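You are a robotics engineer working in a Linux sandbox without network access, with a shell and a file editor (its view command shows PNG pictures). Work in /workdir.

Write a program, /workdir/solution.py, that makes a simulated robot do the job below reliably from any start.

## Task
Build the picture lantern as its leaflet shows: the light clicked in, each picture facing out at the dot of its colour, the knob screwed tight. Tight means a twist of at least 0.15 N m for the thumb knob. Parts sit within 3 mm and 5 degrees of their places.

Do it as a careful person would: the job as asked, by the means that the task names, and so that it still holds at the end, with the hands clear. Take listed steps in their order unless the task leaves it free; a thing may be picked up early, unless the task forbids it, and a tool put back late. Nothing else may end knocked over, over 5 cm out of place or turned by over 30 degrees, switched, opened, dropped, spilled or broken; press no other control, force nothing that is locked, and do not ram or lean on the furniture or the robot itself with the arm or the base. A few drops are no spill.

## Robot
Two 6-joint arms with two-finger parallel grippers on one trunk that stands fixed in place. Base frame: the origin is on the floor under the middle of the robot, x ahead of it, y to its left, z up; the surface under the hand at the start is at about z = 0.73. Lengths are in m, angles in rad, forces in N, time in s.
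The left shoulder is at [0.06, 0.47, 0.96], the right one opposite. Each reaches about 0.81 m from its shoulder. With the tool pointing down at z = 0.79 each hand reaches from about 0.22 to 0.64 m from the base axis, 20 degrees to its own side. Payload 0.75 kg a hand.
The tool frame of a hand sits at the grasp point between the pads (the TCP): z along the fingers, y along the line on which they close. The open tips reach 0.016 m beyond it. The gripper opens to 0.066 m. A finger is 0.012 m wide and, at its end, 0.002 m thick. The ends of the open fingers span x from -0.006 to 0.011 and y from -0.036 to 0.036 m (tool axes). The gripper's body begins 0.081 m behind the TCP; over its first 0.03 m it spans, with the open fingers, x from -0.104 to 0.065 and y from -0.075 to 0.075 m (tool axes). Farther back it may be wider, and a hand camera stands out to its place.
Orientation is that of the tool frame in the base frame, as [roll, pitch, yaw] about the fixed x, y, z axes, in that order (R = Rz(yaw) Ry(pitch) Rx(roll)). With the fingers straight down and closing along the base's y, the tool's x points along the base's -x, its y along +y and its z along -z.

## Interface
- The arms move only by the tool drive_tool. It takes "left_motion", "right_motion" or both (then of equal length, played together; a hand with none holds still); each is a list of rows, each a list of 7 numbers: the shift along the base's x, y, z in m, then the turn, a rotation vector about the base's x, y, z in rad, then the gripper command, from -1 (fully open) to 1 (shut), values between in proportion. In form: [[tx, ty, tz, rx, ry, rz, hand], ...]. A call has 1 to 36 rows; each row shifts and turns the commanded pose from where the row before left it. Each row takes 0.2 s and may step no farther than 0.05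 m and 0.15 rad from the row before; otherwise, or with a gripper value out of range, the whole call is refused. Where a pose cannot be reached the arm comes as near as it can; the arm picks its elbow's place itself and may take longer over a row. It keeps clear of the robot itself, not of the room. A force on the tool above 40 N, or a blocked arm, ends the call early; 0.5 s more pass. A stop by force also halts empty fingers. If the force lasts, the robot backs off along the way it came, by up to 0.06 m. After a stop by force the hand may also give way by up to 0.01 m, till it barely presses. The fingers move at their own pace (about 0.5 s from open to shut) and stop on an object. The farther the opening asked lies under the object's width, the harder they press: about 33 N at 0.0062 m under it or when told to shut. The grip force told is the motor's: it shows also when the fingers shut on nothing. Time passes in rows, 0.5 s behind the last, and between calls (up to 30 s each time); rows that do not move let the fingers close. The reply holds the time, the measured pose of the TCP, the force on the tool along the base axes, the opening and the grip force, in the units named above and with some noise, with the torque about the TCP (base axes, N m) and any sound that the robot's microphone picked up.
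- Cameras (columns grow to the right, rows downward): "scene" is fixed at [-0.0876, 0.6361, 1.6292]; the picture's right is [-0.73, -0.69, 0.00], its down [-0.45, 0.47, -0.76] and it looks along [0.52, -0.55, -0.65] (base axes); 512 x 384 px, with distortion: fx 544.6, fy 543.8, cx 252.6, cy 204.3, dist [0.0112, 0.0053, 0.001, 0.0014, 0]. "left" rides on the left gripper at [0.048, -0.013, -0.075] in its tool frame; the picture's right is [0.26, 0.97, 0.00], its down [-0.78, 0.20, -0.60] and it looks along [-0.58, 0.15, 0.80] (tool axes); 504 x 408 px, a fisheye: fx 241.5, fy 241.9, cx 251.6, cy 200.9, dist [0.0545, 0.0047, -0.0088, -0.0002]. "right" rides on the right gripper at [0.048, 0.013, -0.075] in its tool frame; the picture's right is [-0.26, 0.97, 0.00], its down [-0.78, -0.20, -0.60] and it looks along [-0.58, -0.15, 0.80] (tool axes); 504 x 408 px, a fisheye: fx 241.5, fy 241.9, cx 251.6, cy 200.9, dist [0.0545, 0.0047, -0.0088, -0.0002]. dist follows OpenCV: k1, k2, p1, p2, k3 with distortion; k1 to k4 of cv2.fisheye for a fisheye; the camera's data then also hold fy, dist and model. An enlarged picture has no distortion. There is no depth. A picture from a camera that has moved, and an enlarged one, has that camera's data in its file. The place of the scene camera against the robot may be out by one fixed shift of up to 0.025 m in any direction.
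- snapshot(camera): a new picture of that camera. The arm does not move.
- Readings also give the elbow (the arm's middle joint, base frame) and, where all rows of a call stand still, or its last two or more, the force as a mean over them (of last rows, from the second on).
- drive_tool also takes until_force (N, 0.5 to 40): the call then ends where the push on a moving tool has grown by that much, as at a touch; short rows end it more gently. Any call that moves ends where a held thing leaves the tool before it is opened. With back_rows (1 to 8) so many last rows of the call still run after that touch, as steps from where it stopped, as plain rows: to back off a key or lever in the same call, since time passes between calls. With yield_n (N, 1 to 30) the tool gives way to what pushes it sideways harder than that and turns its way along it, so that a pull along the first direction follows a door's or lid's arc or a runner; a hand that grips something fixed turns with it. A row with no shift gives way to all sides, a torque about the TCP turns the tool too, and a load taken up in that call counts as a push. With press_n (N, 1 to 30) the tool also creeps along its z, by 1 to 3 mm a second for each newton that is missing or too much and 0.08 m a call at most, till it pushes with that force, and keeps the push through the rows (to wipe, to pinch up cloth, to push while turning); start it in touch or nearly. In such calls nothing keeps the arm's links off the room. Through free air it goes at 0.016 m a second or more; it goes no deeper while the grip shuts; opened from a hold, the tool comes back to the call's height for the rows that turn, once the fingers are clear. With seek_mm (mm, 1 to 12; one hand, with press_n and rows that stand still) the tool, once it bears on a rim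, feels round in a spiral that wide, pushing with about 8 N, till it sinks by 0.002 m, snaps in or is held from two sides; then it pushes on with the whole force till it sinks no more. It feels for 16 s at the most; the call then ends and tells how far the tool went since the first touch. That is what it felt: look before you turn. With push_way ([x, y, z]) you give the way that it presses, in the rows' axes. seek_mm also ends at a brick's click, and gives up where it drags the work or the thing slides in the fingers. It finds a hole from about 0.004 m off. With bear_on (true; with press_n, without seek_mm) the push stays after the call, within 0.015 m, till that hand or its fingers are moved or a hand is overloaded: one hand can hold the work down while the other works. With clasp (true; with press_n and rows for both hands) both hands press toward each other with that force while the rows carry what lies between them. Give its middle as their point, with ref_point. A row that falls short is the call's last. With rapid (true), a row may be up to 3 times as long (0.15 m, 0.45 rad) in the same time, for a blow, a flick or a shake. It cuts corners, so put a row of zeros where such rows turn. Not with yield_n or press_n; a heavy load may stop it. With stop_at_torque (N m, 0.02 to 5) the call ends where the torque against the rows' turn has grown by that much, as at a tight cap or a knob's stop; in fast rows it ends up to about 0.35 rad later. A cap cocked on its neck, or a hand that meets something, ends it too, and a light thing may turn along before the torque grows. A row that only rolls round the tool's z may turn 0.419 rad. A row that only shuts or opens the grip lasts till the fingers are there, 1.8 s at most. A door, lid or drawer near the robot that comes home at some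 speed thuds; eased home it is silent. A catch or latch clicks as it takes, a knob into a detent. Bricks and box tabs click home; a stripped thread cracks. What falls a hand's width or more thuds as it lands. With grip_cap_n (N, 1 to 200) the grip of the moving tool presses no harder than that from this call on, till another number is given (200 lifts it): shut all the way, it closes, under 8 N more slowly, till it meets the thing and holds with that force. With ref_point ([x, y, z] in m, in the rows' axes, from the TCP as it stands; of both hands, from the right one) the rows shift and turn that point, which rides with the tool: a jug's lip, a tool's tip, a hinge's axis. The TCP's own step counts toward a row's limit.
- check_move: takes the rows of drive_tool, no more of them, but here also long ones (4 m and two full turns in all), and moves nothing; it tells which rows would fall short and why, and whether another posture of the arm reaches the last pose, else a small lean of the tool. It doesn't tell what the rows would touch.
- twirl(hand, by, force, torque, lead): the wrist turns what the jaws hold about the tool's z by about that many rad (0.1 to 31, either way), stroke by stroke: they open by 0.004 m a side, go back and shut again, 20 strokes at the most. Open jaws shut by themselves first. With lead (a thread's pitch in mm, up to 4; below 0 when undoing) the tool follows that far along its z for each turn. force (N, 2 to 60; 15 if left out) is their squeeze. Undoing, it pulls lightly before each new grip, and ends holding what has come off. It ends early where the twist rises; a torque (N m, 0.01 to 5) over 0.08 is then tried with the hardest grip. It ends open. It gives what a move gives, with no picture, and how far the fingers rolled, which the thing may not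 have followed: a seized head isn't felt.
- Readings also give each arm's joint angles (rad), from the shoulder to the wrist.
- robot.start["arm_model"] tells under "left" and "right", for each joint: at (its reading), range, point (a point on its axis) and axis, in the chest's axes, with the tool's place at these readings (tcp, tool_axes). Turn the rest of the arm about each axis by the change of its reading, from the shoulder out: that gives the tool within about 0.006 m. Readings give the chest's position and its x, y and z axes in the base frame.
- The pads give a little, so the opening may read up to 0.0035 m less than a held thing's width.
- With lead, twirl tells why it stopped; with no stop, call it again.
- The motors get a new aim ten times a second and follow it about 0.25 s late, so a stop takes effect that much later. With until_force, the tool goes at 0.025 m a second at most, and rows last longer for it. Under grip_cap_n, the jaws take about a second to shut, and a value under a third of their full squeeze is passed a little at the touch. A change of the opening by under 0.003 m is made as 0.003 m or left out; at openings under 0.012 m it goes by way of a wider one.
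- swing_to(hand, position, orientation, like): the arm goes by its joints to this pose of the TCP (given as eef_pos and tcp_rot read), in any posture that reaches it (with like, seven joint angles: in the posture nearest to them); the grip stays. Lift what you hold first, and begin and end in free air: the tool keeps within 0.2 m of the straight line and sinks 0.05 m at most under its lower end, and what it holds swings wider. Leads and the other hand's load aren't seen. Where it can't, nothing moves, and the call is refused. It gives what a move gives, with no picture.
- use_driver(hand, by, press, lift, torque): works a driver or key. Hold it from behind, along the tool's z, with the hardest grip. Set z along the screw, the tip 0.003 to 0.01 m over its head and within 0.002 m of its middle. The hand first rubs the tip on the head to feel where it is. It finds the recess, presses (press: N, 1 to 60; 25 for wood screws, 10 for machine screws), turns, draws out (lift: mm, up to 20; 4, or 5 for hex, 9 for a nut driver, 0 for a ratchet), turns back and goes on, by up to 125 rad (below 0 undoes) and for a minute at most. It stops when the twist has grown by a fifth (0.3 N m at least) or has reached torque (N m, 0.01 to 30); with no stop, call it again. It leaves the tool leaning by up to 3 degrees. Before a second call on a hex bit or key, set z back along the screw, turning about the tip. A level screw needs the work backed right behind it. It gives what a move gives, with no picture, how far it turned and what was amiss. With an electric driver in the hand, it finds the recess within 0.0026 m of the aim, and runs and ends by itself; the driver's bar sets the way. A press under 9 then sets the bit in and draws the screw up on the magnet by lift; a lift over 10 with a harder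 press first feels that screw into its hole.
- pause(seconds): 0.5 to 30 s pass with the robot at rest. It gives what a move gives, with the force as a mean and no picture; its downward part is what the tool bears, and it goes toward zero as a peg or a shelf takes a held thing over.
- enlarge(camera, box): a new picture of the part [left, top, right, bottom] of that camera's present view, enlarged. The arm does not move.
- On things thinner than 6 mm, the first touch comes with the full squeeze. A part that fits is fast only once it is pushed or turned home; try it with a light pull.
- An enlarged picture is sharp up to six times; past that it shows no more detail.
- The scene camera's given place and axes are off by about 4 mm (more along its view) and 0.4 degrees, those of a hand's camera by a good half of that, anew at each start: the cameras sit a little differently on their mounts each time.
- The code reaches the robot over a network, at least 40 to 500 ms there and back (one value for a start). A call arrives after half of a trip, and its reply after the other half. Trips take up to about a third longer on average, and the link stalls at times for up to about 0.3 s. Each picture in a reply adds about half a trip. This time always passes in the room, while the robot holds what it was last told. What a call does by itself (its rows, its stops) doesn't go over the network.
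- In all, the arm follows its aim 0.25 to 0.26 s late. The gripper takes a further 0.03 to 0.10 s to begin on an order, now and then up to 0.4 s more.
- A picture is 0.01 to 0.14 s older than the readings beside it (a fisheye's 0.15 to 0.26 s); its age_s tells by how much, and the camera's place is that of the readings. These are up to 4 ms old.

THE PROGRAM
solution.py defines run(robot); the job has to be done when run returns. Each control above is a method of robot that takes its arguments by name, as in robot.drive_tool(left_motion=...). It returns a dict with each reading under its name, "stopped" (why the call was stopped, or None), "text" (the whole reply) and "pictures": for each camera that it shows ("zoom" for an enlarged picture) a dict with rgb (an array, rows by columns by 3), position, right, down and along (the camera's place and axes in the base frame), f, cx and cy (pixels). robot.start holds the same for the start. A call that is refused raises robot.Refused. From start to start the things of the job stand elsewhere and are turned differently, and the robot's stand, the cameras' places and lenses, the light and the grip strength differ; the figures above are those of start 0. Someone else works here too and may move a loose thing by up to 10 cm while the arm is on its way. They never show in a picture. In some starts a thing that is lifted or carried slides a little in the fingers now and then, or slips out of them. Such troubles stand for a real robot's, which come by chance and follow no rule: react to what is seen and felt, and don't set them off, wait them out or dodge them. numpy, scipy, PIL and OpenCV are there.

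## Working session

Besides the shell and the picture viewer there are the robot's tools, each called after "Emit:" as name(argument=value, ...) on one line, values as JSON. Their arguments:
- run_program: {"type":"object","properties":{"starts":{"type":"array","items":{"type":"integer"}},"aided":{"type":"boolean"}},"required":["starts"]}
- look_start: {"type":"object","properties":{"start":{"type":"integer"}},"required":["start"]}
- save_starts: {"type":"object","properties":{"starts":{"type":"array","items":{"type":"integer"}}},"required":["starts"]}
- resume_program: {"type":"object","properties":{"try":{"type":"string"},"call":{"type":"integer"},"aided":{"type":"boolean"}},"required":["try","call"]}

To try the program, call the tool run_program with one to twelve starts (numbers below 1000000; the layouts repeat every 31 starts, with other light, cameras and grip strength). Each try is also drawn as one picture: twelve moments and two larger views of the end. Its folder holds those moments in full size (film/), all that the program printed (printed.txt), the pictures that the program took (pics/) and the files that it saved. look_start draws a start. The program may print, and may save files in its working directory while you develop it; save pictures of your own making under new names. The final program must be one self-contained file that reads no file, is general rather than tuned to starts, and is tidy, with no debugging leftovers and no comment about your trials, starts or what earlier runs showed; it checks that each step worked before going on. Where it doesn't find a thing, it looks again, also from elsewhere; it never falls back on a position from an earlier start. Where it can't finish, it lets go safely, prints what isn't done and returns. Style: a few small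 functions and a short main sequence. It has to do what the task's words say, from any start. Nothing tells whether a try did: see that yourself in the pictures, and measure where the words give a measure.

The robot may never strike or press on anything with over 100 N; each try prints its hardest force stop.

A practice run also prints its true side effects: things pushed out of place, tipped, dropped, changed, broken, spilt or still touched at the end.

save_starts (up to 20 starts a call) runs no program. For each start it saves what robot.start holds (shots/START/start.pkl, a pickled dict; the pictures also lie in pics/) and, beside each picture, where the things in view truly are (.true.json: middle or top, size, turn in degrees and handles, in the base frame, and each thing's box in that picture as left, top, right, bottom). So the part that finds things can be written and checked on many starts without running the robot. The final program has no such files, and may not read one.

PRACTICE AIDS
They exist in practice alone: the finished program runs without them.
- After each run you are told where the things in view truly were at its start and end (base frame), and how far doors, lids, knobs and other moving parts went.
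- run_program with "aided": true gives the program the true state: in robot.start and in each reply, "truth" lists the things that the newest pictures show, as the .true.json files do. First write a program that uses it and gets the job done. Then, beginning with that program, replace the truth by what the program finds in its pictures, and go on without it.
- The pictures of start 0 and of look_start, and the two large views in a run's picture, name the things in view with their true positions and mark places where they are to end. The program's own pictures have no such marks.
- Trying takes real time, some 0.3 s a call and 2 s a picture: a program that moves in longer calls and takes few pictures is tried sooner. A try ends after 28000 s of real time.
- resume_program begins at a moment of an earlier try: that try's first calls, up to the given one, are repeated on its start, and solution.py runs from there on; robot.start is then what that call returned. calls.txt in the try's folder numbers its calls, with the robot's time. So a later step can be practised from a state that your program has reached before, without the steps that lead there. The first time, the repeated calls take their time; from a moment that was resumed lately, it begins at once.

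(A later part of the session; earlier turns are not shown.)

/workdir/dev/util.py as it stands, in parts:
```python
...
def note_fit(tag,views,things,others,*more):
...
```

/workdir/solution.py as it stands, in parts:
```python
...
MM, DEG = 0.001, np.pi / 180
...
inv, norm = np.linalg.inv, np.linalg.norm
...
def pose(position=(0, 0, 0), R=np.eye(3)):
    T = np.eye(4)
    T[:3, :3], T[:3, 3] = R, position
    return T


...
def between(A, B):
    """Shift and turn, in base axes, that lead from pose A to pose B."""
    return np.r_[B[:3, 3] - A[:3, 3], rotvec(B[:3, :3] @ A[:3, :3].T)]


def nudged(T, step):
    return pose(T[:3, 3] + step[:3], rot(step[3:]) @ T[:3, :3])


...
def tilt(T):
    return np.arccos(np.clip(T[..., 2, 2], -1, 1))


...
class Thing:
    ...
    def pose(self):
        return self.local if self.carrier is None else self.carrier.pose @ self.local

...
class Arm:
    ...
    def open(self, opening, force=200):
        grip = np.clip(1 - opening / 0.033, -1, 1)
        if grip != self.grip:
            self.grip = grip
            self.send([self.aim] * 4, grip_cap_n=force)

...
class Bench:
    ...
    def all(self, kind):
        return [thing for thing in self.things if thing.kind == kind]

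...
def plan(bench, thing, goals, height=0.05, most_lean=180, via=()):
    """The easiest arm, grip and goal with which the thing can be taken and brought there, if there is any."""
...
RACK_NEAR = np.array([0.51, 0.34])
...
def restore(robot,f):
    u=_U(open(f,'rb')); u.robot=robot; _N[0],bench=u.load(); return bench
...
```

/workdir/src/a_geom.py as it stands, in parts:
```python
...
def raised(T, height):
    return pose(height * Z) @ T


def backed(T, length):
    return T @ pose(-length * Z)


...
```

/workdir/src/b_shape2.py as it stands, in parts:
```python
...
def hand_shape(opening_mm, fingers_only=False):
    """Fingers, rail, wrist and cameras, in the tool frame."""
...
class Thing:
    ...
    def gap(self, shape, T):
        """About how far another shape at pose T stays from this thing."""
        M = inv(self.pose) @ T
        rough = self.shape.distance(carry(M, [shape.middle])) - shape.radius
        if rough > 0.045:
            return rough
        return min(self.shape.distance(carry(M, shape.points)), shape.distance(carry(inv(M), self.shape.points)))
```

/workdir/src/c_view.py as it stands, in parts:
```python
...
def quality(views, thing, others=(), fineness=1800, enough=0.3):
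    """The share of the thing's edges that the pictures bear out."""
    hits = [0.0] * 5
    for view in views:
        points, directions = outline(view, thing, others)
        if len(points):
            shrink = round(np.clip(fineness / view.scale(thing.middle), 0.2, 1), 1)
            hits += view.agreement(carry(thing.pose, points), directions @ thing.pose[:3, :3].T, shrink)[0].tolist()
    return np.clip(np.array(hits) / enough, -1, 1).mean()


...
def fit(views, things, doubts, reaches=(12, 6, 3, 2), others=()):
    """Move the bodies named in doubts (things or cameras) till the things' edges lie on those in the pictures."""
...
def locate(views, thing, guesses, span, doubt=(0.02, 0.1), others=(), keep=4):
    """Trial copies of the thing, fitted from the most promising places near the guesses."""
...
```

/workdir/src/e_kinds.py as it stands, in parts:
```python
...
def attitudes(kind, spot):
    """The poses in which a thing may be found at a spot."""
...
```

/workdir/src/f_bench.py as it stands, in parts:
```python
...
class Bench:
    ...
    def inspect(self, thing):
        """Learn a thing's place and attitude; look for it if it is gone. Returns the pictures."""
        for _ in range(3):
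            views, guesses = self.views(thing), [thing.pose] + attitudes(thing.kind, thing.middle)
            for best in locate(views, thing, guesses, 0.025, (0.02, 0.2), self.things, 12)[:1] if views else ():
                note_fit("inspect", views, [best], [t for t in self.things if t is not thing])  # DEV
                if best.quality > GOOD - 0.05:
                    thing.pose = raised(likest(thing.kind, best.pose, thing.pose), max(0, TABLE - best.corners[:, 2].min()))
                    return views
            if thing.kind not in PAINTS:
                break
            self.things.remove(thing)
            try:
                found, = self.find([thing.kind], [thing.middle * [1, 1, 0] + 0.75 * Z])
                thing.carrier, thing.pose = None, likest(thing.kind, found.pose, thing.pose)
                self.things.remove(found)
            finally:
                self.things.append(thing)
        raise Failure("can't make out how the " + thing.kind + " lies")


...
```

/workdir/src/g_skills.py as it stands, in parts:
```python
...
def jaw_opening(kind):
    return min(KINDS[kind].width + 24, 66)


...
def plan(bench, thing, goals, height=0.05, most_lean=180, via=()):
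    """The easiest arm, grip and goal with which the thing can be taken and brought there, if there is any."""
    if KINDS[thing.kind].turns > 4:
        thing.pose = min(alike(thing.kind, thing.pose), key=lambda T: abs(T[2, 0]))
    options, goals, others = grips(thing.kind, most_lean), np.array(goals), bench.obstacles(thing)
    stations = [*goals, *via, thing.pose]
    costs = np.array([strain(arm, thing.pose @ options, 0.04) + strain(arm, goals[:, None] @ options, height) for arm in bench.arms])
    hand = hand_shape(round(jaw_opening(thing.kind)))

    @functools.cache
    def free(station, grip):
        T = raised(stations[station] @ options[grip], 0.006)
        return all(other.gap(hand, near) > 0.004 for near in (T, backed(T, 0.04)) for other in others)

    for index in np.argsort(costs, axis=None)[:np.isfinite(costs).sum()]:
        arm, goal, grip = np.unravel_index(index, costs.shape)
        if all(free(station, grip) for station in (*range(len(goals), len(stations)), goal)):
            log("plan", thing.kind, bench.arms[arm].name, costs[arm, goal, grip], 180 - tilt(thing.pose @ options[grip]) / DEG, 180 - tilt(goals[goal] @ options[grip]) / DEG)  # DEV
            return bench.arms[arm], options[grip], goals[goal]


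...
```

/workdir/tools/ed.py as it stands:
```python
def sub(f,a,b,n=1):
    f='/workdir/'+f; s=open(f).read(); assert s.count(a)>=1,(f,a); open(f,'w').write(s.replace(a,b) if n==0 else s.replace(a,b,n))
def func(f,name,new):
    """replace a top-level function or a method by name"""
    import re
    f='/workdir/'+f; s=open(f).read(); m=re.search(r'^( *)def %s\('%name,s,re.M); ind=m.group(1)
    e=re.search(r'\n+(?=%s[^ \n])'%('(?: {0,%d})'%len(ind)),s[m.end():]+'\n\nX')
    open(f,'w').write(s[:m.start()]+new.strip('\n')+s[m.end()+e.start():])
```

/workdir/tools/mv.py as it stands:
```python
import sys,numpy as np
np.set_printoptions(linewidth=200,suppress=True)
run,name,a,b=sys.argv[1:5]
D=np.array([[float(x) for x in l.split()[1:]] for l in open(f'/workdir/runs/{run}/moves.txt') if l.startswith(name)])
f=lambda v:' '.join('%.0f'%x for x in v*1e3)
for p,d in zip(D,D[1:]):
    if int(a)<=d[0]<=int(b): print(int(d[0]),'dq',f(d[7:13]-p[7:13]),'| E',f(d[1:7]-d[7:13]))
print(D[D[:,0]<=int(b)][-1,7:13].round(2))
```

```bash
cd /workdir && cat tools/obs.py | head -40; sed -n 1,200p src/b_shape2.py | grep -n "hand_shape" -A28 | head -60
```

```text
exec(open('/workdir/tools/meas.py').read())
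def rec(f):
    run=f.split('/')[-3]; d=load(f); near,far=[RV(run,n) for n,_ in d['views']]
    near.pose,far.pose=[p for _,p in d['views']]
    near.blockers.append(STAND); far.blockers+=[STAND,Thing('hand',near.tool,shape=hand_shape(round(near.width*1e3)))]
    thing=Thing(*d['things'][0]); base=Thing(*d['things'][1]); parts=[Thing(k,inv(base.pose)@T,base) for k,T in d['things'][2:]]
    return near,far,thing,base,parts
45:def hand_shape(opening_mm, fingers_only=False):
46-    """Fingers, rail, wrist and cameras, in the tool frame."""
47-    shape = Shape(7, margin=1.0)
48-    for side in (1, -1):
49-        shape.solid(*(square((wide, thick / 2), z, (at, side * (opening_mm + thick) / 2))
50-                      for z, at, wide, thick in ((16, 3.5, 6.5, 2.5), (-42, 6, 22, 21), (-81, 6, 22, 21))))
51-    if not fingers_only:
52-        shape.solid(square((25, 75), -81), square((25, 75), -115)).solid(square((32, 36), -115), square((32, 36), -230))
53-        shape.solid(square((17, 24), -68, (48, 0)), square((17, 24), -108, (48, 0)))
54-        shape.solid(square((15, 30), -108, (-92, 0)), square((45, 30), -162, (-75, 0)))
55-    return shape
56-
57-
58-def box(low, high):
59-    low, high = np.array(low), np.array(high)
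60-    return Shape(10).solid(*(square((high - low)[:2] / 2, z, (high + low)[:2] / 2) for z in (low[2], high[2])))
61-
62-
63-SHAPES = {
64-    "base": base_shape(), "post": post_shape(), "plate": plate_shape(), "roof": roof_shape(),
65-    "light": lathe((22, 0), (22, 24)).add(lathe((16, 24), (16, 31), (14.5, 33), crease=60 * DEG)),
66-    "globe": lathe((19.5, 0), (19.5, 32.5), (16, 40), (7, 43), crease=60 * DEG).mark(circle(16.6, 0), -Z),
67-    "knob": lathe((13.8, 0), (13.8, 13), (10.6, 17), (5.5, 19), crease=60 * DEG).mark(circle(4, 0, sides=12), -Z),
68-    "panel": Shape().solid(square((1.5, 40.5), 0), square((1.5, 40.5), 88)),
69-    "rack": Shape(5).solid(square((110, 125), 0), square((110, 125), 17)),
70-    "tray": Shape(5).solid(square((110, 145), 0), square((110, 145), 17)),
71-}
72-
73-
```

```bash
cd /workdir && cat > tools/ck.py <<'E'
import sys,os,types
os.makedirs('/workdir/tmp/w',exist_ok=True); os.chdir('/workdir/tmp/w')
__name__='sol'; sys.modules['sol']=m=types.ModuleType('sol')
exec(open('/workdir/solution.py').read())
m.__dict__.update(globals())
def ck(run,name): return restore(None,'/workdir/runs/%s/ck_%s.pkl'%(run,name))
E
cat > tmp/a.py <<'E'
exec(open('/workdir/tools/ck.py').read())
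for run in ('037_start15','037_start4','037_start8','037_start17'):
    b=ck(run,'globe'); rack=b.rack
    posts=[p for p in b.all('post') if p.carrier is rack]
    print(run,rack.pose[:3,3],[p.pose[:2,3] for p in posts])
    for i,part in enumerate(posts):
        local=inv(rack.pose)@part.pose; B=pose([*RACK_NEAR,rack.pose[2,3]],rack.pose[:3,:3]); A=rack.pose
        via=[nudged(A,s*between(A,B))@local for s in np.linspace(0,1,int(norm(between(A,B))/0.015)+2)]
        c=plan(b,part,via[-1:],0,via=via); c2=plan(b,part,via[-1:],0)
        print(i,c and (c[0].name,180-tilt(part.pose@c[1])/DEG),c2 and (c2[0].name,180-tilt(part.pose@c2[1])/DEG))
E
python3 tmp/a.py
```

```text
037_start15 [0.55 0.28 0.73] [array([0.48, 0.19]), array([0.48, 0.25]), array([0.49, 0.31]), array([0.49, 0.37])]
0 ('left', np.float64(29.866598334440283)) ('left', np.float64(0.13740232414508569))
1 None ('left', np.float64(0.13740232414508569))
2 None ('left', np.float64(0.13740232414508569))
3 ('left', np.float64(0.13740232414508569)) ('left', np.float64(0.13740232414508569))
037_start4 [0.56 0.27 0.73] [array([0.49, 0.18]), array([0.49, 0.24]), array([0.49, 0.3 ]), array([0.49, 0.36])]
0 None ('left', np.float64(0.6151507744282299))
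1 None ('left', np.float64(0.6151507744282299))
2 None ('left', np.float64(0.6151507744282299))
3 ('left', np.float64(0.6151507744282299)) ('left', np.float64(0.6151507744282299))
037_start8 [0.56 0.28 0.73] [array([0.49, 0.19]), array([0.49, 0.25]), array([0.49, 0.31]), array([0.49, 0.37])]
0 ('left', np.float64(19.930196222990958)) ('left', np.float64(0.2570413303618295))
1 ('left', np.float64(19.930196222990958)) ('left', np.float64(0.2570413303618295))
2 ('left', np.float64(19.930196222990958)) ('left', np.float64(0.2570413303618295))
3 ('left', np.float64(0.2570413303618295)) ('left', np.float64(0.2570413303618295))
037_start17 [0.6  0.34 0.73] [array([0.53, 0.25]), array([0.53, 0.31]), array([0.53, 0.37]), array([0.53, 0.43])]
0 ('left', np.float64(0.3947409602285745)) ('left', np.float64(0.3947409602285745))
1 ('left', np.float64(0.3947409602285745)) ('left', np.float64(0.3947409602285745))
2 ('left', np.float64(0.3947409602285745)) ('left', np.float64(0.3947409602285745))
3 ('left', np.float64(0.3947409602285745)) ('left', np.float64(0.3947409602285745))
```

```bash
cd /workdir && python3 - <<'E'
import sys; sys.path.insert(0,'tools')
from ed import *
sub('src/g_skills.py','''    hand = hand_shape(round(jaw_opening(thing.kind)))

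    @functools.cache
    def free(station, grip):
        T = raised(stations[station] @ options[grip], 0.006)
        return all(other.gap(hand, near) > 0.004 for near in (T, backed(T, 0.04)) for other in others)
''','''    hand = hand_shape(round(jaw_opening(thing.kind)))
    fixed = [other for other in others if not (via and thing.carrier and thing.carrier in (other, other.carrier))]

    @functools.cache
    def free(station, grip):
        T, about = raised(stations[station] @ options[grip], 0.006), fixed if station < len(stations) - 1 else others
        return all(other.gap(hand, near) > 0.004 for near in (T, backed(T, 0.04)) for other in about)
''')
sub('src/f_bench.py','''                note_fit("inspect", views, [best], [t for t in self.things if t is not thing])  # DEV
''','''                for view in views:
                    fit([view], [best], {view: (0.003, 0.005)}, others=others)
                best.quality = quality(views, best, others)
                note_fit("inspect", views, [best], [t for t in self.things if t is not thing])  # DEV
''')
sub('src/f_bench.py','''        for _ in range(3):
            views, guesses = self.views(thing), [thing.pose] + attitudes(thing.kind, thing.middle)
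            for best in locate(views, thing, guesses, 0.025, (0.02, 0.2), self.things, 12)[:1] if views else ():
''','''        others = [other for other in self.things if other is not thing]
        for _ in range(3):
            views, guesses = self.views(thing), [thing.pose] + attitudes(thing.kind, thing.middle)
            for best in locate(views, thing, guesses, 0.025, (0.02, 0.2), others, 12)[:1] if views else ():
''')
E
cat tools/kl.sh; bash tools/kl.sh 037_start8 1000 | head -50; cat runs/037_start8/ck.txt | tr '\n' ';'
```

```text
grep -v "^ \|^$\|inspect\|refit\|at grip\|observe\|enter\|sink" /workdir/runs/$1/log.txt | awk -v c=${2:-0} '$1+0>=c' | sed -E 's/ +/ /g; s/\[ /[/g; s/ \]/]/g; s/ [0-9]+s / /; /tight |stroke|stopped|slip5|pressed/!s/([0-9]\.[0-9])[0-9]+([] ])/\1\2/g' | cut -c1-150 | head -100
1000 rubbed [-0.0 -2.9 26.1 3.5 9.3 -1.7]
1002 rubbed [0.1 -3.4 26.0 -5.4 9.2 0.0]
1004 seated? [1.2 -5.4 27.4 8.4 13.7 -6.3]
1008 align [3.3 2.6 -7.7 15.1 1.8 4.5] change [-0.2 0.8 -0.3 1.1 -2.9 -0.7]
1021 seated? [1.2 -2.3 -0.9 -16.4 6.3 2.3]
1026 released [0.9 -0.9 0.7 -9.6 -4.6 2.2]
1026 CHECKPOINT roof 1026
1033 plan knob right 2.3 46.0 0.697
1047 shut 27.2 29.8 [-0.1 -1.2 -1.9 -6.5 5.1 5.4]
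1061 align [1.3 -2.2 2.5 -2.0 5.2 0.9] change [0.4 0.0 0.0 -1.2 6.1 2.8]
1073 on stud [-0.2 -0.1 7.6 -2.5 -8.0 -4.6]
1087 gauge [1087] roof q0.9 at [290.5 34.3 855.] tilt 0.5 yaw 162.5; knob q0.8 at [290.8 34.2 894.7] tilt 0.5 yaw 162.5; base q0.9 at [290.2 32.9 730.
1092 clasp [-0.6 -0.2 5.0] 27.5
1094 stroke 2.593 0.089 [-0.17 1.69 6.12]
1100 gauge [1100] roof q0.9 at [290.8 33.1 854.9] tilt 0.5 yaw 161.9; knob q0.8 at [291.1 33. 893.7] tilt 0.5 yaw 161.9; base q0.9 at [290.1 33. 729.9
1107 clasp [1.0 0.2 11.5] 27.0
1113 clasp [-0.7 -0.7 8.4] 27.0
1115 stroke 2.595 0.059 [-0.54 -0.43 11.66]
1121 gauge [1121] roof q0.9 at [291.3 33.5 854.8] tilt 0.5 yaw 160.9; knob q0.8 at [291.6 33.4 892.7] tilt 0.5 yaw 160.9; base q0.9 at [290.3 33.1 729
1127 clasp [0.1 -0.4 6.0] 27.4
1129 stroke 2.599 0.07 [0.3 2.13 6.45]
1135 gauge [1135] roof q0.9 at [291.5 32.9 854.8] tilt 0.4 yaw 160.9; knob q0.8 at [291.7 32.9 891.6] tilt 0.4 yaw 160.9; base q0.9 at [290.3 32.9 729
1140 clasp [-0. 1.0 10.0] 27.4
1142 stroke 2.594 0.09 [-0.08 1.29 10.43]
1148 gauge [1148] roof q0.9 at [291.6 33.4 855.1] tilt 0.5 yaw 160.7; knob q0.8 at [291.9 33.3 891.1] tilt 0.5 yaw 160.7; base q0.9 at [290.3 33.2 730
1155 clasp [0.7 -0. 12.4] 27.0
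1164 clasp [0.9 -0.7 10.5] 27.0
1169 clasp [0.8 0.1 6.7] 27.2
1171 stroke 2.606 0.06 [1.1 1.46 7.46]
1177 gauge [1177] roof q0.9 at [290.9 33.4 855.] tilt 0.5 yaw 160.0; knob q0.8 at [291.2 33.4 890.1] tilt 0.5 yaw 160.0; base q0.9 at [290.4 33.2 730.
1183 clasp [0.2 1.2 12.3] 27.4
1188 clasp [-1.2 0.3 8.2] 27.5
1190 stroke 2.596 0.079 [-2.63 0.58 11.04]
1195 gauge [1195] roof q0.9 at [291.9 31.3 855.] tilt 0.3 yaw 159.9; knob q0.8 at [291.7 31.2 889.5] tilt 0.3 yaw 159.9; base q0.9 at [292.3 31.5 730.
1206 clasp [0.5 0.0 7.1] 27.0
1217 tight idle 0.065 [0. 0. 1. 4. -1. 2. -0. -1. 3. 0. 3. 2.] [0.39 0.43 5.16]
1218 loaded base 743.0/-18.0 plate 871.0/162.0 roof 871.0/70.0 knob 898.0/141.0
1224 gauge [1224] roof q0.9 at [291.6 33.3 855.1] tilt 0.4 yaw 159.9; knob q0.8 at [291.9 33.2 889.5] tilt 0.4 yaw 159.9; base q0.9 at [290.2 32.9 730
1231 clasp [-0.6 -5.7 13.8] 27.0
1238 clasp [-0.3 -0.7 9.0] 27.0
1240 STOPPED stopped in row 15 (right hand): the held thing left the tool; the commanded pose is now the measured one
1240 stroke 1.146 -0.001 [-4.83 -3.17 8.67]
1245 gauge [1245] roof q0.9 at [291.8 31.7 855.] tilt 0.2 yaw 160.0; knob q0.8 at [291.7 31.7 889.6] tilt 0.2 yaw 160.0; base q0.9 at [292.3 31.4 730.
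1260 clasp [-0.1 0.2 10.8] 26.4
1267 clasp [0.1 -0.3 8.6] 26.4
1294 tight idle 0.049 [0. 0. 15. 17. 11. 17. 18. 25. 22. 22. 27. 18. 22. 16. 21. 22. 19. 18. 18. 15. 10. 9. 7. 1. 12. 18. 29. 32.] [2.05 0.8 0.07]
1295 loaded base 743.0/-18.0 plate 872.0/160.0 roof 871.0/68.0 knob 898.0/39.0
1301 gauge [1301] roof q0.9 at [290.7 31.1 854.8] tilt 0.4 yaw 159.4; knob q0.8 at [290.5 31.2 889.6] tilt 0.4 yaw 159.4; base q0.9 at [290.8 30.7 730
1304 gauge [1304] roof q0.9 at [290.8 31.1 854.7] tilt 0.4 yaw 159.4; knob q0.8 at [290.6 31.2 889.5] tilt 0.4 yaw 159.4; base q0.9 at [291.1 30.7 730
1304 CHECKPOINT knob 1304
cal 62 132.1;find 109 185.2;base 171 293.1;click 230 365.2;globe 281 432.1;drag 301 469.7;post0 340 522.2;post1 379 568.6;post2 425 621.8;post3 470 697.3;panel0 548 794.3;panel1 625 890.8;panel2 701 978.6;back 722 1016.5;panel3 796 1114.5;plate 905 1276.4;roof 1026 1475.7;knob 1304 1966.8;away 1308 1978.8;
```

```bash
cd /workdir && for r in 037_start8 037_start17; do grep "gauge\|tight \|loaded" runs/$r/log.txt | sed -E 's/gauge.*gap/gap/; s/ +/ /g' | cut -c1-230; done; python3 tools/mv.py 037_start8 right 1266 1296 | cut -c1-170
```

```text
1087 1576s gap 5.7 twist 13.439 base 743.0/-18.0 plate 871.0/162.0 roof 871.0/73.0 knob 904.0/120.0
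1100 1608s gap 4.85 twist 1.842 base 743.0/-18.0 plate 871.0/162.0 roof 871.0/72.0 knob 903.0/-175.0
1121 1654s gap 3.9 twist -13.647 base 743.0/-18.0 plate 871.0/162.0 roof 871.0/72.0 knob 902.0/-110.0
1135 1685s gap 2.8 twist -15.167 base 743.0/-18.0 plate 871.0/162.0 roof 871.0/71.0 knob 901.0/-47.0
1148 1718s gap 1.95 twist -18.984 base 743.0/-18.0 plate 871.0/162.0 roof 871.0/71.0 knob 900.0/24.0
1177 1783s gap 1.15 twist -30.177 base 743.0/-18.0 plate 871.0/162.0 roof 871.0/71.0 knob 899.0/86.0
1195 1829s gap 0.5 twist -33.262 base 743.0/-18.0 plate 871.0/162.0 roof 871.0/70.0 knob 898.0/159.0
1217 1853s tight idle 0.065 [ 0. 0. 1. 4. -1. 2. -0. -1. 3. 0. 3. 2.] [0.39 0.43 5.16]
1218 1853s loaded base 743.0/-18.0 plate 871.0/162.0 roof 871.0/70.0 knob 898.0/141.0
1224 1862s gap 0.45 twist -32.35 base 743.0/-18.0 plate 871.0/162.0 roof 871.0/70.0 knob 898.0/142.0
1245 1907s gap 0.6 twist -31.237 base 743.0/-18.0 plate 871.0/162.0 roof 871.0/71.0 knob 898.0/51.0
1294 1960s tight idle 0.049 [ 0. 0. 15. 17. 11. 17. 18. 25. 22. 22. 27. 18. 22. 16. 21. 22. 19. 18. 18. 15. 10. 9. 7. 1. 12. 18. 29. 32.] [2.05 0.8 0.07]
1295 1960s loaded base 743.0/-18.0 plate 872.0/160.0 roof 871.0/68.0 knob 898.0/39.0
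1301 1965s gap 0.75 twist -41.409 base 743.0/-18.0 plate 871.0/162.0 roof 871.0/70.0 knob 897.0/41.0
1304 1967s gap 0.75 twist -41.019 base 743.0/-18.0 plate 871.0/162.0 roof 871.0/70.0 knob 897.0/41.0
968 1686s gap 6.0 twist 38.893 base 743.0/18.0 plate 871.0/-162.0 roof 871.0/20.0 knob 904.0/-63.0
981 1722s gap 5.0 twist 25.091 base 743.0/18.0 plate 871.0/-162.0 roof 871.0/20.0 knob 903.0/0.0
994 1759s gap 4.2 twist 14.025 base 743.0/18.0 plate 871.0/-163.0 roof 871.0/19.0 knob 902.0/66.0
1009 1797s gap 3.05 twist 10.6 base 743.0/18.0 plate 871.0/-162.0 roof 871.0/19.0 knob 901.0/129.0
1022 1832s gap 2.15 twist 2.856 base 743.0/18.0 plate 871.0/-163.0 roof 871.0/18.0 knob 900.0/-165.0
1038 1873s gap 1.3 twist 6.008 base 743.0/18.0 plate 871.0/-163.0 roof 871.0/19.0 knob 899.0/-100.0
1051 1915s gap 0.45 twist 3.271 base 743.0/18.0 plate 871.0/-163.0 roof 871.0/18.0 knob 898.0/-33.0
1077 1953s tight idle 0.057 [ 0. 0. -1. 0. 3. -1. 3. 1. 2. 6. 3. -2.] [ 0.16 -1.43 7.9 ]
1078 1953s loaded base 743.0/18.0 plate 871.0/-163.0 roof 871.0/18.0 knob 898.0/-53.0
1084 1963s gap 0.75 twist -3.296 base 743.0/18.0 plate 871.0/-163.0 roof 871.0/18.0 knob 898.0/-53.0
1100 2011s gap 0.3 twist -6.595 base 743.0/18.0 plate 871.0/-163.0 roof 871.0/18.0 knob 897.0/82.0
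1123 2045s tight idle 0.047 [ 0. 0. 17. 15. 17. 18. 28. 25. 25. 25. 25. 13. 23. 40.] [1.53 0.97 2.44]
1124 2045s loaded base 743.0/18.0 plate 871.0/-165.0 roof 871.0/16.0 knob 898.0/72.0
1130 2052s gap 0.3 twist -2.396 base 743.0/18.0 plate 871.0/-163.0 roof 871.0/18.0 knob 897.0/74.0
1133 2055s gap 0.3 twist -2.058 base 743.0/18.0 plate 871.0/-163.0 roof 871.0/18.0 knob 897.0/74.0
1266 dq 0 -1 1 3 3 -1 | E -5 -29 -4 11 4 -7
1267 dq -0 -1 1 0 -0 -0 | E -5 -27 -11 14 9 -7
1268 dq -0 4 -2 1 4 -1 | E -5 7 18 12 5 -7
1269 dq -0 3 -0 0 -3 27 | E -4 4 18 11 8 1
1270 dq 1 0 1 -2 -2 35 | E -5 4 17 13 9 1
1271 dq 0 0 1 -1 -0 33 | E -6 4 16 14 9 3
1272 dq -1 -1 4 2 -2 32 | E -5 6 12 11 11 6
1273 dq 0 1 -1 -2 0 38 | E -5 4 13 12 10 2
1274 dq 1 -1 3 -0 -1 38 | E -6 6 10 12 10 -0
1275 dq 0 -0 1 -2 2 31 | E -6 6 9 14 8 4
1276 dq -1 7 -11 2 9 32 | E -6 -2 20 11 -2 7
1277 dq 1 -1 2 -3 -5 36 | E -6 -1 17 13 3 6
1278 dq -0 2 -1 -0 1 36 | E -6 -3 18 13 1 5
1279 dq -0 1 -0 2 -2 34 | E -6 -4 18 10 3 6
1280 dq 1 0 3 -4 -2 43 | E -6 -4 16 13 5 -2
1281 dq -0 -0 1 3 -0 29 | E -6 -4 15 10 5 4
1282 dq 1 2 -2 -5 2 38 | E -7 -6 17 14 3 1
1283 dq -0 -1 1 0 0 32 | E -7 -5 16 13 2 5
1284 dq 0 -0 0 -0 0 33 | E -7 -5 16 13 2 6
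1285 dq 1 1 -2 -3 1 37 | E -8 -6 17 15 1 4
1286 dq -0 0 -1 1 1 34 | E -8 -6 18 14 -0 5
1287 dq 0 2 -3 -0 3 35 | E -8 -8 21 13 -3 5
1288 dq -0 1 -2 1 1 38 | E -8 -9 23 12 -4 2
1289 dq -0 -0 1 -1 -2 35 | E -8 -9 23 12 -2 3
1290 dq -1 1 -2 1 1 41 | E -7 -10 25 10 -3 -4
1291 dq 0 -1 2 -1 -2 24 | E -7 -9 24 10 -0 7
1292 dq -0 -1 1 -1 -3 39 | E -7 -8 22 11 3 3
1293 dq 0 0 -1 -1 2 30 | E -7 -9 23 11 1 8
1294 dq 0 -0 0 -1 -0 38 | E -8 -8 23 11 1 5
1296 dq -0 1 -3 0 4 2 | E -5 -29 -7 14 5 -9
[1.13 0.79 0.85 0.06 1.47 0.07]
```

```bash
cd /workdir && for r in 035_start0 034_start15 033_start15; do echo $r; grep "gauge\|tight \|loaded" runs/$r/log.txt | sed -E 's/gauge.*gap/gap/; s/ +/ /g; s/base 743.0[^ ]* plate [^ ]*//' | cut -c1-200 | tail -9; done; grep "stroke" runs/037_start17/log.txt | tail -3; grep -h " shut " runs/0[123]*/log.txt | awk '{print int($5)}' | sort -n | uniq -c | tr '\n' ';'
```

```text
035_start0
1312 2364s loaded  roof 871.0/-157.0 knob 899.0/173.0
1327 2391s gap 1.458 twist -4.402  roof 871.0/-157.0 knob 899.0/174.0
1347 2448s gap 0.883 twist -17.674  roof 871.0/-158.0 knob 898.0/-117.0
1364 2496s gap 0.084 twist -8.851  roof 871.0/-157.0 knob 898.0/-5.0
1369 2504s gap 0.091 twist -8.055  roof 871.0/-157.0 knob 898.0/-5.0
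1396 2546s tight idle 0.032 turned 0.51 [ 0. 5.08 2.12 3.56 4.19 8.52 7.02 6.73 5.72 7.8 7.6 15. 13.86 11.62 16.69 18.58 20.68 16.83 20.81 23.69 25.73 30.53] [-0.77 0.53 3.57]
1397 2546s loaded  roof 871.0/-159.0 knob 898.0/-23.0
1404 2555s gap 0.232 twist -23.297  roof 871.0/-158.0 knob 897.0/-22.0
1408 2560s gap 0.268 twist -23.273  roof 871.0/-158.0 knob 897.0/-22.0
034_start15
797 1499s tight 5N 30:0.08/12 68:0.10/13 114:0.10/8 152:0.12/10 193:0.12/9 231:0.15/11 272:0.13/10 314:0.10/8 350:0.13/12 394:0.11/8
033_start15
1032 1860s stroke 2.596 0.099 [-1.01  0.34  7.29]
1046 1905s stroke 2.595 0.08 [1.16 1.47 6.11]
1095 2001s stroke 2.597 0.109 [0.67 1.4  6.96]
      2 0;      1 25;     11 26;     10 27;     15 29;     27 30;     16 31;     54 32;     18 33;
```

```bash
cd /workdir && (nohup bash tools/mon.sh 200 >/dev/null 2>&1 &)
```

```text
(no output)
```

Emit:
run_program(starts=[1,2,4,5,13,14,15,19])

```text
start 1: the program ran to its end; ended at 2196 s after 1352 calls; force stops 0; side effects: none; picture: runs/038_start1/film.png
truly, at the start (base frame, m): lantern base middle [0.571, 0.111, 0.743], turned -93.0 degrees; corner post middle [0.49, 0.425, 0.79], turned -90.0 degrees; corner post middle [0.49, 0.365, 0.79], turned -90.0 degrees; corner post middle [0.49, 0.305, 0.79], turned -90.0 degrees; corner post middle [0.49, 0.245, 0.79], turned -90.0 degrees; blue picture panel middle [0.632, 0.395, 0.779], turned -90.0 degrees; orange picture panel middle [0.56, 0.395, 0.779], turned -90.0 degrees; green picture panel middle [0.56, 0.275, 0.779], turned -90.0 degrees; purple picture panel middle [0.632, 0.275, 0.779], turned -90.0 degrees; light globe middle [0.416, -0.163, 0.751], turned 178.0 degrees; ceiling plate middle [0.602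, -0.134, 0.772], turned -90.0 degrees; lantern roof middle [0.654, -0.344, 0.764], turned -56.0 degrees; light module middle [0.493, -0.3, 0.752], turned -180.0 degrees; thumb knob middle [0.457, 0.048, 0.739], turned 165.0 degrees; lantern roof board middle [0.562, -0.21, 0.738], turned -90.0 degrees; lantern wall board middle [0.56, 0.335, 0.738], turned -90.0 degrees
truly, at the end (base frame, m): lantern base middle [0.304, 0.027, 0.743], turned -91.0 degrees; corner post middle [0.349, -0.02, 0.799], turned 180.0 degrees; corner post middle [0.259, 0.074, 0.799], turned 179.0 degrees; corner post middle [0.257, -0.018, 0.799], turned 179.0 degrees; corner post middle [0.356, 0.265, 0.739], turned 150.0 degrees; blue picture panel middle [0.258, 0.028, 0.8], turned -91.0 degrees; orange picture panel middle [0.302, -0.019, 0.8], turned -1.0 degrees; green picture panel middle [0.349, 0.028, 0.8], turned 89.0 degrees; purple picture panel middle [0.311, 0.071, 0.8], turned 179.0 degrees; light globe middle [0.305, 0.026, 0.792], turned -165.0 degrees; ceiling plate middle [0.304, 0.026, 0.871], turned -1.0 degrees; lantern roof middle [0.304, 0.026, 0.871], turned -4.0 degrees; light module middle [0.304, 0.027, 0.761], turned -108.0 degrees; thumb knob middle [0.304, 0.026, 0.897], turned -88.0 degrees; lantern wall board middle [0.536, 0.33, 0.738], turned -101.0 degrees; yellow t-shirt middle [0.434, -0.678, 0.768], its own corners (two of the hem, then the upper outer ends) [[0.419, -0.698, 0.735], [0.427, -0.647, 0.736], [0.398, -0.594, 0.735], [0.485, -0.724, 0.735]], the middle of its top edge [0.43, -0.652, 0.804], 18% lying open
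trouble: the post isn't where it was
trouble: the post isn't where it was
trouble: the post isn't where it was
trouble: can't reach the post
done

start 2: the program ran to its end; ended at 1558 s after 871 calls; force stops 0; side effects: none; picture: runs/038_start2/film.png
truly, at the start (base frame, m): lantern base middle [0.504, 0.027, 0.743], turned 151.0 degrees; corner post middle [0.49, 0.375, 0.79], turned -90.0 degrees; corner post middle [0.49, 0.315, 0.79], turned -90.0 degrees; corner post middle [0.49, 0.255, 0.79], turned -90.0 degrees; corner post middle [0.49, 0.195, 0.79], turned -90.0 degrees; blue picture panel middle [0.633, 0.345, 0.779], turned -90.0 degrees; orange picture panel middle [0.56, 0.345, 0.779], turned -90.0 degrees; green picture panel middle [0.56, 0.225, 0.779], turned -90.0 degrees; purple picture panel middle [0.633, 0.225, 0.779], turned -90.0 degrees; light globe middle [0.429, -0.156, 0.751], turned -13.0 degrees; ceiling plate middle [0.6, -0.17, 0.772], turned -90.0 degrees; lantern roof middle [0.678, -0.329, 0.763], turned -54.0 degrees; light module middle [0.489, -0.414, 0.747], turned -72.0 degrees; thumb knob middle [0.432, -0.236, 0.739], turned -173.0 degrees; lantern roof board middle [0.56, -0.245, 0.738], turned -90.0 degrees; lantern wall board middle [0.56, 0.285, 0.738], turned -90.0 degrees
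truly, at the end (base frame, m): lantern base middle [0.295, 0.029, 0.743], turned 153.0 degrees; corner post middle [0.358, 0.049, 0.799], turned -118.0 degrees; corner post middle [0.315, -0.033, 0.799], turned -117.0 degrees; corner post middle [0.233, 0.01, 0.799], turned -117.0 degrees; corner post middle [0.276, 0.091, 0.799], turned -117.0 degrees; blue picture panel middle [0.317, 0.07, 0.8], turned 152.0 degrees; orange picture panel middle [0.255, 0.051, 0.8], turned -118.0 degrees; green picture panel middle [0.275, -0.012, 0.8], turned -27.0 degrees; purple picture panel middle [0.337, 0.009, 0.8], turned 62.0 degrees; light globe middle [0.296, 0.03, 0.791], turned 56.0 degrees; ceiling plate middle [0.295, 0.029, 0.871], turned -28.0 degrees; lantern roof middle [0.295, 0.03, 0.871], turned -28.0 degrees; light module middle [0.296, 0.029, 0.761], turned -84.0 degrees; thumb knob middle [0.432, -0.236, 0.739], turned -173.0 degrees; lantern wall board middle [0.552, 0.301, 0.738], turned -95.0 degrees; lantern roof board middle [0.56, -0.245, 0.738], turned -90.0 degrees
trouble: can't reach the knob
trouble: can't reach the knob
trouble: can't reach the knob
trouble: can't reach the knob
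trouble: can't reach the knob
FAILED in knob Failure('gave up')

start 4: the program ran to its end; ended at 3546 s after 1930 calls; force stops 0; side effects: none; picture: runs/038_start4/film.png
truly, at the start (base frame, m): lantern base middle [0.52, 0.032, 0.743], turned 4.0 degrees; corner post middle [0.484, 0.367, 0.79], turned -88.0 degrees; corner post middle [0.486, 0.307, 0.79], turned -88.0 degrees; corner post middle [0.489, 0.247, 0.79], turned -88.0 degrees; corner post middle [0.491, 0.187, 0.79], turned -88.0 degrees; blue picture panel middle [0.628, 0.342, 0.779], turned -88.0 degrees; orange picture panel middle [0.555, 0.34, 0.779], turned -88.0 degrees; green picture panel middle [0.56, 0.22, 0.779], turned -88.0 degrees; purple picture panel middle [0.632, 0.223, 0.779], turned -88.0 degrees; light globe middle [0.32, -0.051, 0.75], turned 73.0 degrees; ceiling plate middle [0.594, -0.161, 0.772], turned -89.0 degrees; lantern roof middle [0.646, -0.368, 0.764], turned -104.0 degrees; light module middle [0.449, -0.414, 0.747], turned 171.0 degrees; thumb knob middle [0.494, -0.181, 0.756], turned -123.0 degrees; lantern roof board middle [0.556, -0.237, 0.738], turned -89.0 degrees
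truly, at the end (base frame, m): lantern base middle [0.292, 0.047, 0.743], turned 6.0 degrees; corner post middle [0.343, 0.006, 0.799], turned -174.0 degrees; corner post middle [0.295, -0.103, 0.739], turned -17.0 degrees; corner post middle [0.241, 0.087, 0.799], turned -174.0 degrees; corner post middle [0.333, 0.098, 0.799], turned -174.0 degrees; blue picture panel middle [0.297, 0.001, 0.803], turned 5.0 degrees; orange picture panel middle [0.338, 0.052, 0.8], turned 96.0 degrees; green picture panel middle [0.287, 0.092, 0.8], turned -174.0 degrees; purple picture panel middle [0.24, -0.005, 0.757], turned -39.0 degrees; light globe middle [0.293, 0.047, 0.791], turned 65.0 degrees; ceiling plate middle [0.291, 0.047, 0.872], turned 6.0 degrees; lantern roof middle [0.291, 0.046, 0.871], turned 6.0 degrees; light module middle [0.292, 0.047, 0.76], turned -160.0 degrees; thumb knob middle [0.358, -0.298, 0.739], turned -126.0 degrees; lantern wall board middle [0.542, 0.297, 0.738], turned -97.0 degrees; lantern roof board middle [0.556, -0.237, 0.738], turned -89.0 degrees
trouble: lost sight of the panel
trouble: the panel doesn't sit right
trouble: lost sight of the panel
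trouble: can't get a good grip on the knob
trouble: can't get a good grip on the knob
trouble: can't get a good grip on the knob
trouble: can't get a good grip on the knob
trouble: can't get a good grip on the knob
FAILED in knob Failure('gave up')

start 5: the program ran to its end; ended at 1401 s after 722 calls; force stops 0; side effects: none; picture: runs/038_start5/film.png
truly, at the start (base frame, m): lantern base middle [0.551, 0.058, 0.743], turned 81.0 degrees; corner post middle [0.49, 0.375, 0.79], turned -90.0 degrees; corner post middle [0.49, 0.315, 0.79], turned -90.0 degrees; corner post middle [0.49, 0.255, 0.79], turned -90.0 degrees; corner post middle [0.49, 0.195, 0.79], turned -90.0 degrees; blue picture panel middle [0.633, 0.345, 0.779], turned -90.0 degrees; orange picture panel middle [0.56, 0.345, 0.779], turned -90.0 degrees; green picture panel middle [0.56, 0.225, 0.779], turned -90.0 degrees; purple picture panel middle [0.633, 0.225, 0.779], turned -90.0 degrees; light globe middle [0.313, -0.232, 0.75], turned -69.0 degrees; ceiling plate middle [0.6, -0.17, 0.772], turned -90.0 degrees; lantern roof middle [0.605, -0.406, 0.761], turned -78.0 degrees; light module middle [0.49, -0.335, 0.752], turned 180.0 degrees; thumb knob middle [0.422, -0.117, 0.739], turned -47.0 degrees; lantern roof board middle [0.56, -0.245, 0.738], turned -90.0 degrees
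truly, at the end (base frame, m): lantern base middle [0.292, 0.029, 0.743], turned 82.0 degrees; corner post middle [0.451, 0.421, 0.79], turned -98.0 degrees; corner post middle [0.442, 0.362, 0.79], turned -95.0 degrees; corner post middle [0.434, 0.302, 0.79], turned -97.0 degrees; corner post middle [0.396, 0.25, 0.787], turned -100.0 degrees; blue picture panel middle [0.588, 0.372, 0.779], turned -98.0 degrees; orange picture panel middle [0.516, 0.382, 0.779], turned -98.0 degrees; green picture panel middle [0.499, 0.263, 0.779], turned -98.0 degrees; purple picture panel middle [0.571, 0.254, 0.779], turned -98.0 degrees; light globe middle [0.291, 0.029, 0.791], turned 149.0 degrees; ceiling plate middle [0.6, -0.17, 0.772], turned -90.0 degrees; lantern roof middle [0.605, -0.406, 0.761], turned -78.0 degrees; light module middle [0.292, 0.029, 0.761], turned -128.0 degrees; thumb knob middle [0.422, -0.117, 0.739], turned -47.0 degrees; lantern wall board middle [0.507, 0.322, 0.738], turned -98.0 degrees; lantern roof board middle [0.56, -0.245, 0.738], turned -90.0 degrees
trouble: can't find the kit
trouble: can't find the kit
trouble: can't find the kit
trouble: can't find the kit
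trouble: can't make out how the kit lies
FAILED in drag Failure('gave up')

start 13: the program ran to its end; ended at 2594 s after 1585 calls; force stops 0; side effects: none; picture: runs/038_start13/film.png
truly, at the start (base frame, m): lantern base middle [0.59, 0.046, 0.743], turned 92.0 degrees; corner post middle [0.49, 0.375, 0.79], turned -90.0 degrees; corner post middle [0.49, 0.315, 0.79], turned -90.0 degrees; corner post middle [0.49, 0.255, 0.79], turned -90.0 degrees; corner post middle [0.49, 0.195, 0.79], turned -90.0 degrees; blue picture panel middle [0.633, 0.345, 0.779], turned -90.0 degrees; orange picture panel middle [0.56, 0.345, 0.779], turned -90.0 degrees; green picture panel middle [0.56, 0.225, 0.779], turned -90.0 degrees; purple picture panel middle [0.633, 0.225, 0.779], turned -90.0 degrees; light globe middle [0.292, -0.222, 0.749], turned 85.0 degrees; ceiling plate middle [0.591, -0.175, 0.772], turned -89.0 degrees; lantern roof middle [0.652, -0.402, 0.762], turned 67.0 degrees; light module middle [0.484, -0.342, 0.752], turned -179.0 degrees; thumb knob middle [0.433, -0.056, 0.739], turned 135.0 degrees; lantern wall board middle [0.56, 0.285, 0.738], turned -90.0 degrees; lantern roof board middle [0.553, -0.251, 0.738], turned -89.0 degrees
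truly, at the end (base frame, m): lantern base middle [0.292, 0.025, 0.743], turned 94.0 degrees; corner post middle [0.345, -0.023, 0.803], turned -176.0 degrees; corner post middle [0.249, -0.03, 0.801], turned -176.0 degrees; corner post middle [0.243, 0.072, 0.8], turned -176.0 degrees; corner post middle [0.334, 0.078, 0.8], turned -176.0 degrees; blue picture panel middle [0.339, 0.029, 0.8], turned 95.0 degrees; orange picture panel middle [0.288, 0.076, 0.8], turned -176.0 degrees; green picture panel middle [0.246, 0.022, 0.8], turned -86.0 degrees; purple picture panel middle [0.296, -0.027, 0.801], turned 4.0 degrees; light globe middle [0.292, 0.026, 0.791], turned 3.0 degrees; ceiling plate middle [0.291, 0.033, 0.871], turned 4.0 degrees; lantern roof middle [0.291, 0.033, 0.871], turned -178.0 degrees; light module middle [0.292, 0.026, 0.761], turned -136.0 degrees; thumb knob middle [0.291, 0.032, 0.897], turned -73.0 degrees; lantern wall board middle [0.548, 0.299, 0.738], turned -98.0 degrees; lantern roof board middle [0.553, -0.251, 0.738], turned -89.0 degrees
trouble: the panel doesn't sit right
trouble: the panel doesn't sit right
trouble: the panel doesn't sit right
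done

start 14: the program ran to its end; ended at 1383 s after 988 calls; force stops 0; side effects: none; picture: runs/038_start14/film.png
truly, at the start (base frame, m): lantern base middle [0.598, 0.037, 0.743], turned 159.0 degrees; corner post middle [0.49, 0.375, 0.79], turned -90.0 degrees; corner post middle [0.49, 0.315, 0.79], turned -90.0 degrees; corner post middle [0.49, 0.255, 0.79], turned -90.0 degrees; corner post middle [0.49, 0.195, 0.79], turned -90.0 degrees; blue picture panel middle [0.633, 0.345, 0.779], turned -90.0 degrees; orange picture panel middle [0.56, 0.345, 0.779], turned -90.0 degrees; green picture panel middle [0.56, 0.225, 0.779], turned -90.0 degrees; purple picture panel middle [0.633, 0.225, 0.779], turned -90.0 degrees; light globe middle [0.439, -0.037, 0.751], turned -116.0 degrees; ceiling plate middle [0.626, -0.167, 0.772], turned -6.0 degrees; lantern roof middle [0.638, -0.376, 0.764], turned 8.0 degrees; light module middle [0.511, -0.415, 0.747], turned 82.0 degrees; thumb knob middle [0.41, -0.119, 0.739], turned -89.0 degrees; lantern wall board middle [0.56, 0.285, 0.738], turned -90.0 degrees; lantern roof board middle [0.561, -0.233, 0.738], turned -92.0 degrees
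truly, at the end (base frame, m): lantern base middle [0.309, 0.035, 0.743], turned 163.0 degrees; corner post middle [0.367, 0.065, 0.799], turned -107.0 degrees; corner post middle [0.339, -0.023, 0.799], turned -107.0 degrees; corner post middle [0.251, 0.004, 0.799], turned 162.0 degrees; corner post middle [0.278, 0.092, 0.799], turned -107.0 degrees; blue picture panel middle [0.323, 0.079, 0.8], turned 163.0 degrees; orange picture panel middle [0.265, 0.049, 0.8], turned -107.0 degrees; green picture panel middle [0.296, -0.01, 0.8], turned -16.0 degrees; purple picture panel middle [0.353, 0.021, 0.8], turned 73.0 degrees; light globe middle [0.309, 0.035, 0.791], turned -47.0 degrees; ceiling plate middle [0.309, 0.035, 0.871], turned 73.0 degrees; lantern roof middle [0.308, 0.035, 0.871], turned 73.0 degrees; light module middle [0.309, 0.035, 0.76], turned 136.0 degrees; thumb knob middle [0.41, -0.119, 0.739], turned -89.0 degrees; lantern wall board middle [0.546, 0.304, 0.738], turned -95.0 degrees; lantern roof board middle [0.561, -0.233, 0.738], turned -92.0 degrees
trouble: can't reach the knob
trouble: can't reach the knob
trouble: can't reach the knob
trouble: can't reach the knob
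trouble: can't reach the knob
FAILED in knob Failure('gave up')

start 15: the program ran to its end; ended at 2149 s after 1187 calls; force stops 1, the hardest at 40 N; side effects: none; picture: runs/038_start15/film.png
truly, at the start (base frame, m): lantern base middle [0.59, 0.029, 0.743], turned -82.0 degrees; corner post middle [0.501, 0.371, 0.79], turned -95.0 degrees; corner post middle [0.496, 0.311, 0.79], turned -95.0 degrees; corner post middle [0.491, 0.252, 0.79], turned -95.0 degrees; corner post middle [0.487, 0.192, 0.79], turned -95.0 degrees; blue picture panel middle [0.641, 0.33, 0.779], turned -95.0 degrees; orange picture panel middle [0.569, 0.336, 0.779], turned -95.0 degrees; green picture panel middle [0.559, 0.216, 0.779], turned -95.0 degrees; purple picture panel middle [0.631, 0.21, 0.779], turned -95.0 degrees; light globe middle [0.423, -0.035, 0.751], turned 161.0 degrees; ceiling plate middle [0.556, -0.176, 0.772], turned 141.0 degrees; lantern roof middle [0.611, -0.362, 0.764], turned -149.0 degrees; light module middle [0.49, -0.335, 0.752], turned 180.0 degrees; thumb knob middle [0.422, -0.235, 0.739], turned 12.0 degrees; lantern roof board middle [0.56, -0.245, 0.738], turned -90.0 degrees; lantern wall board middle [0.564, 0.276, 0.738], turned -95.0 degrees
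truly, at the end (base frame, m): lantern base middle [0.301, 0.03, 0.743], turned -81.0 degrees; corner post middle [0.354, -0.009, 0.799], turned -171.0 degrees; corner post middle [0.262, -0.022, 0.799], turned -172.0 degrees; corner post middle [0.249, 0.069, 0.799], turned -171.0 degrees; corner post middle [0.34, 0.082, 0.799], turned -171.0 degrees; blue picture panel middle [0.256, 0.023, 0.8], turned -82.0 degrees; orange picture panel middle [0.308, -0.016, 0.8], turned 8.0 degrees; green picture panel middle [0.347, 0.036, 0.8], turned 98.0 degrees; purple picture panel middle [0.294, 0.075, 0.8], turned -172.0 degrees; light globe middle [0.302, 0.03, 0.791], turned -118.0 degrees; ceiling plate middle [0.302, 0.03, 0.871], turned -172.0 degrees; lantern roof middle [0.301, 0.03, 0.871], turned -82.0 degrees; light module middle [0.301, 0.03, 0.761], turned -137.0 degrees; thumb knob middle [0.302, 0.03, 0.897], turned 44.0 degrees; lantern wall board middle [0.551, 0.298, 0.738], turned -103.0 degrees; lantern roof board middle [0.56, -0.245, 0.738], turned -90.0 degrees
trouble: stopped in row 2 (left hand): the force on the tool passed its limit at 40 N (the readings are from after the stop); the commanded pose is now the measured one
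done

start 19: the program ran to its end; ended at 361 s after 163 calls; force stops 0; side effects: none; picture: runs/038_start19/film.png
truly, at the start (base frame, m): lantern base middle [0.568, 0.1, 0.743], turned -85.0 degrees; corner post middle [0.49, 0.475, 0.79], turned -90.0 degrees; corner post middle [0.49, 0.415, 0.79], turned -90.0 degrees; corner post middle [0.49, 0.355, 0.79], turned -90.0 degrees; corner post middle [0.49, 0.295, 0.79], turned -90.0 degrees; blue picture panel middle [0.633, 0.445, 0.779], turned -90.0 degrees; orange picture panel middle [0.56, 0.445, 0.779], turned -90.0 degrees; green picture panel middle [0.56, 0.325, 0.779], turned -90.0 degrees; purple picture panel middle [0.633, 0.325, 0.779], turned -90.0 degrees; light globe middle [0.461, -0.123, 0.768], turned -37.0 degrees; ceiling plate middle [0.6, -0.07, 0.772], turned -90.0 degrees; lantern roof middle [0.565, -0.276, 0.764], turned -67.0 degrees; light module middle [0.445, -0.314, 0.747], turned -76.0 degrees; thumb knob middle [0.414, 0.0, 0.739], turned -53.0 degrees; lantern wall board middle [0.56, 0.385, 0.738], turned -90.0 degrees; lantern roof board middle [0.56, -0.145, 0.738], turned -90.0 degrees
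truly, at the end (base frame, m): lantern base middle [0.568, 0.1, 0.743], turned -85.0 degrees; corner post middle [0.49, 0.475, 0.79], turned -90.0 degrees; corner post middle [0.49, 0.415, 0.79], turned -90.0 degrees; corner post middle [0.49, 0.355, 0.79], turned -90.0 degrees; corner post middle [0.49, 0.295, 0.79], turned -90.0 degrees; blue picture panel middle [0.633, 0.445, 0.779], turned -90.0 degrees; orange picture panel middle [0.56, 0.445, 0.779], turned -90.0 degrees; green picture panel middle [0.56, 0.325, 0.779], turned -90.0 degrees; purple picture panel middle [0.633, 0.325, 0.779], turned -90.0 degrees; light globe middle [0.461, -0.123, 0.768], turned -37.0 degrees; ceiling plate middle [0.6, -0.07, 0.772], turned -90.0 degrees; lantern roof middle [0.565, -0.276, 0.764], turned -67.0 degrees; light module middle [0.445, -0.314, 0.747], turned -76.0 degrees; thumb knob middle [0.414, 0.0, 0.739], turned -53.0 degrees; yellow t-shirt middle [0.434, -0.628, 0.768], its own corners (two of the hem, then the upper outer ends) [[0.418, -0.648, 0.735], [0.427, -0.597, 0.736], [0.398, -0.544, 0.735], [0.485, -0.674, 0.735]], the middle of its top edge [0.43, -0.602, 0.804], 18% lying open; press basket middle [0.43, -0.62, 0.757], turned -90.0 degrees
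trouble: can't reach the knob
trouble: can't reach the knob
trouble: can't reach the knob
trouble: can't reach the knob
trouble: can't reach the knob
FAILED in base Failure('gave up')
```

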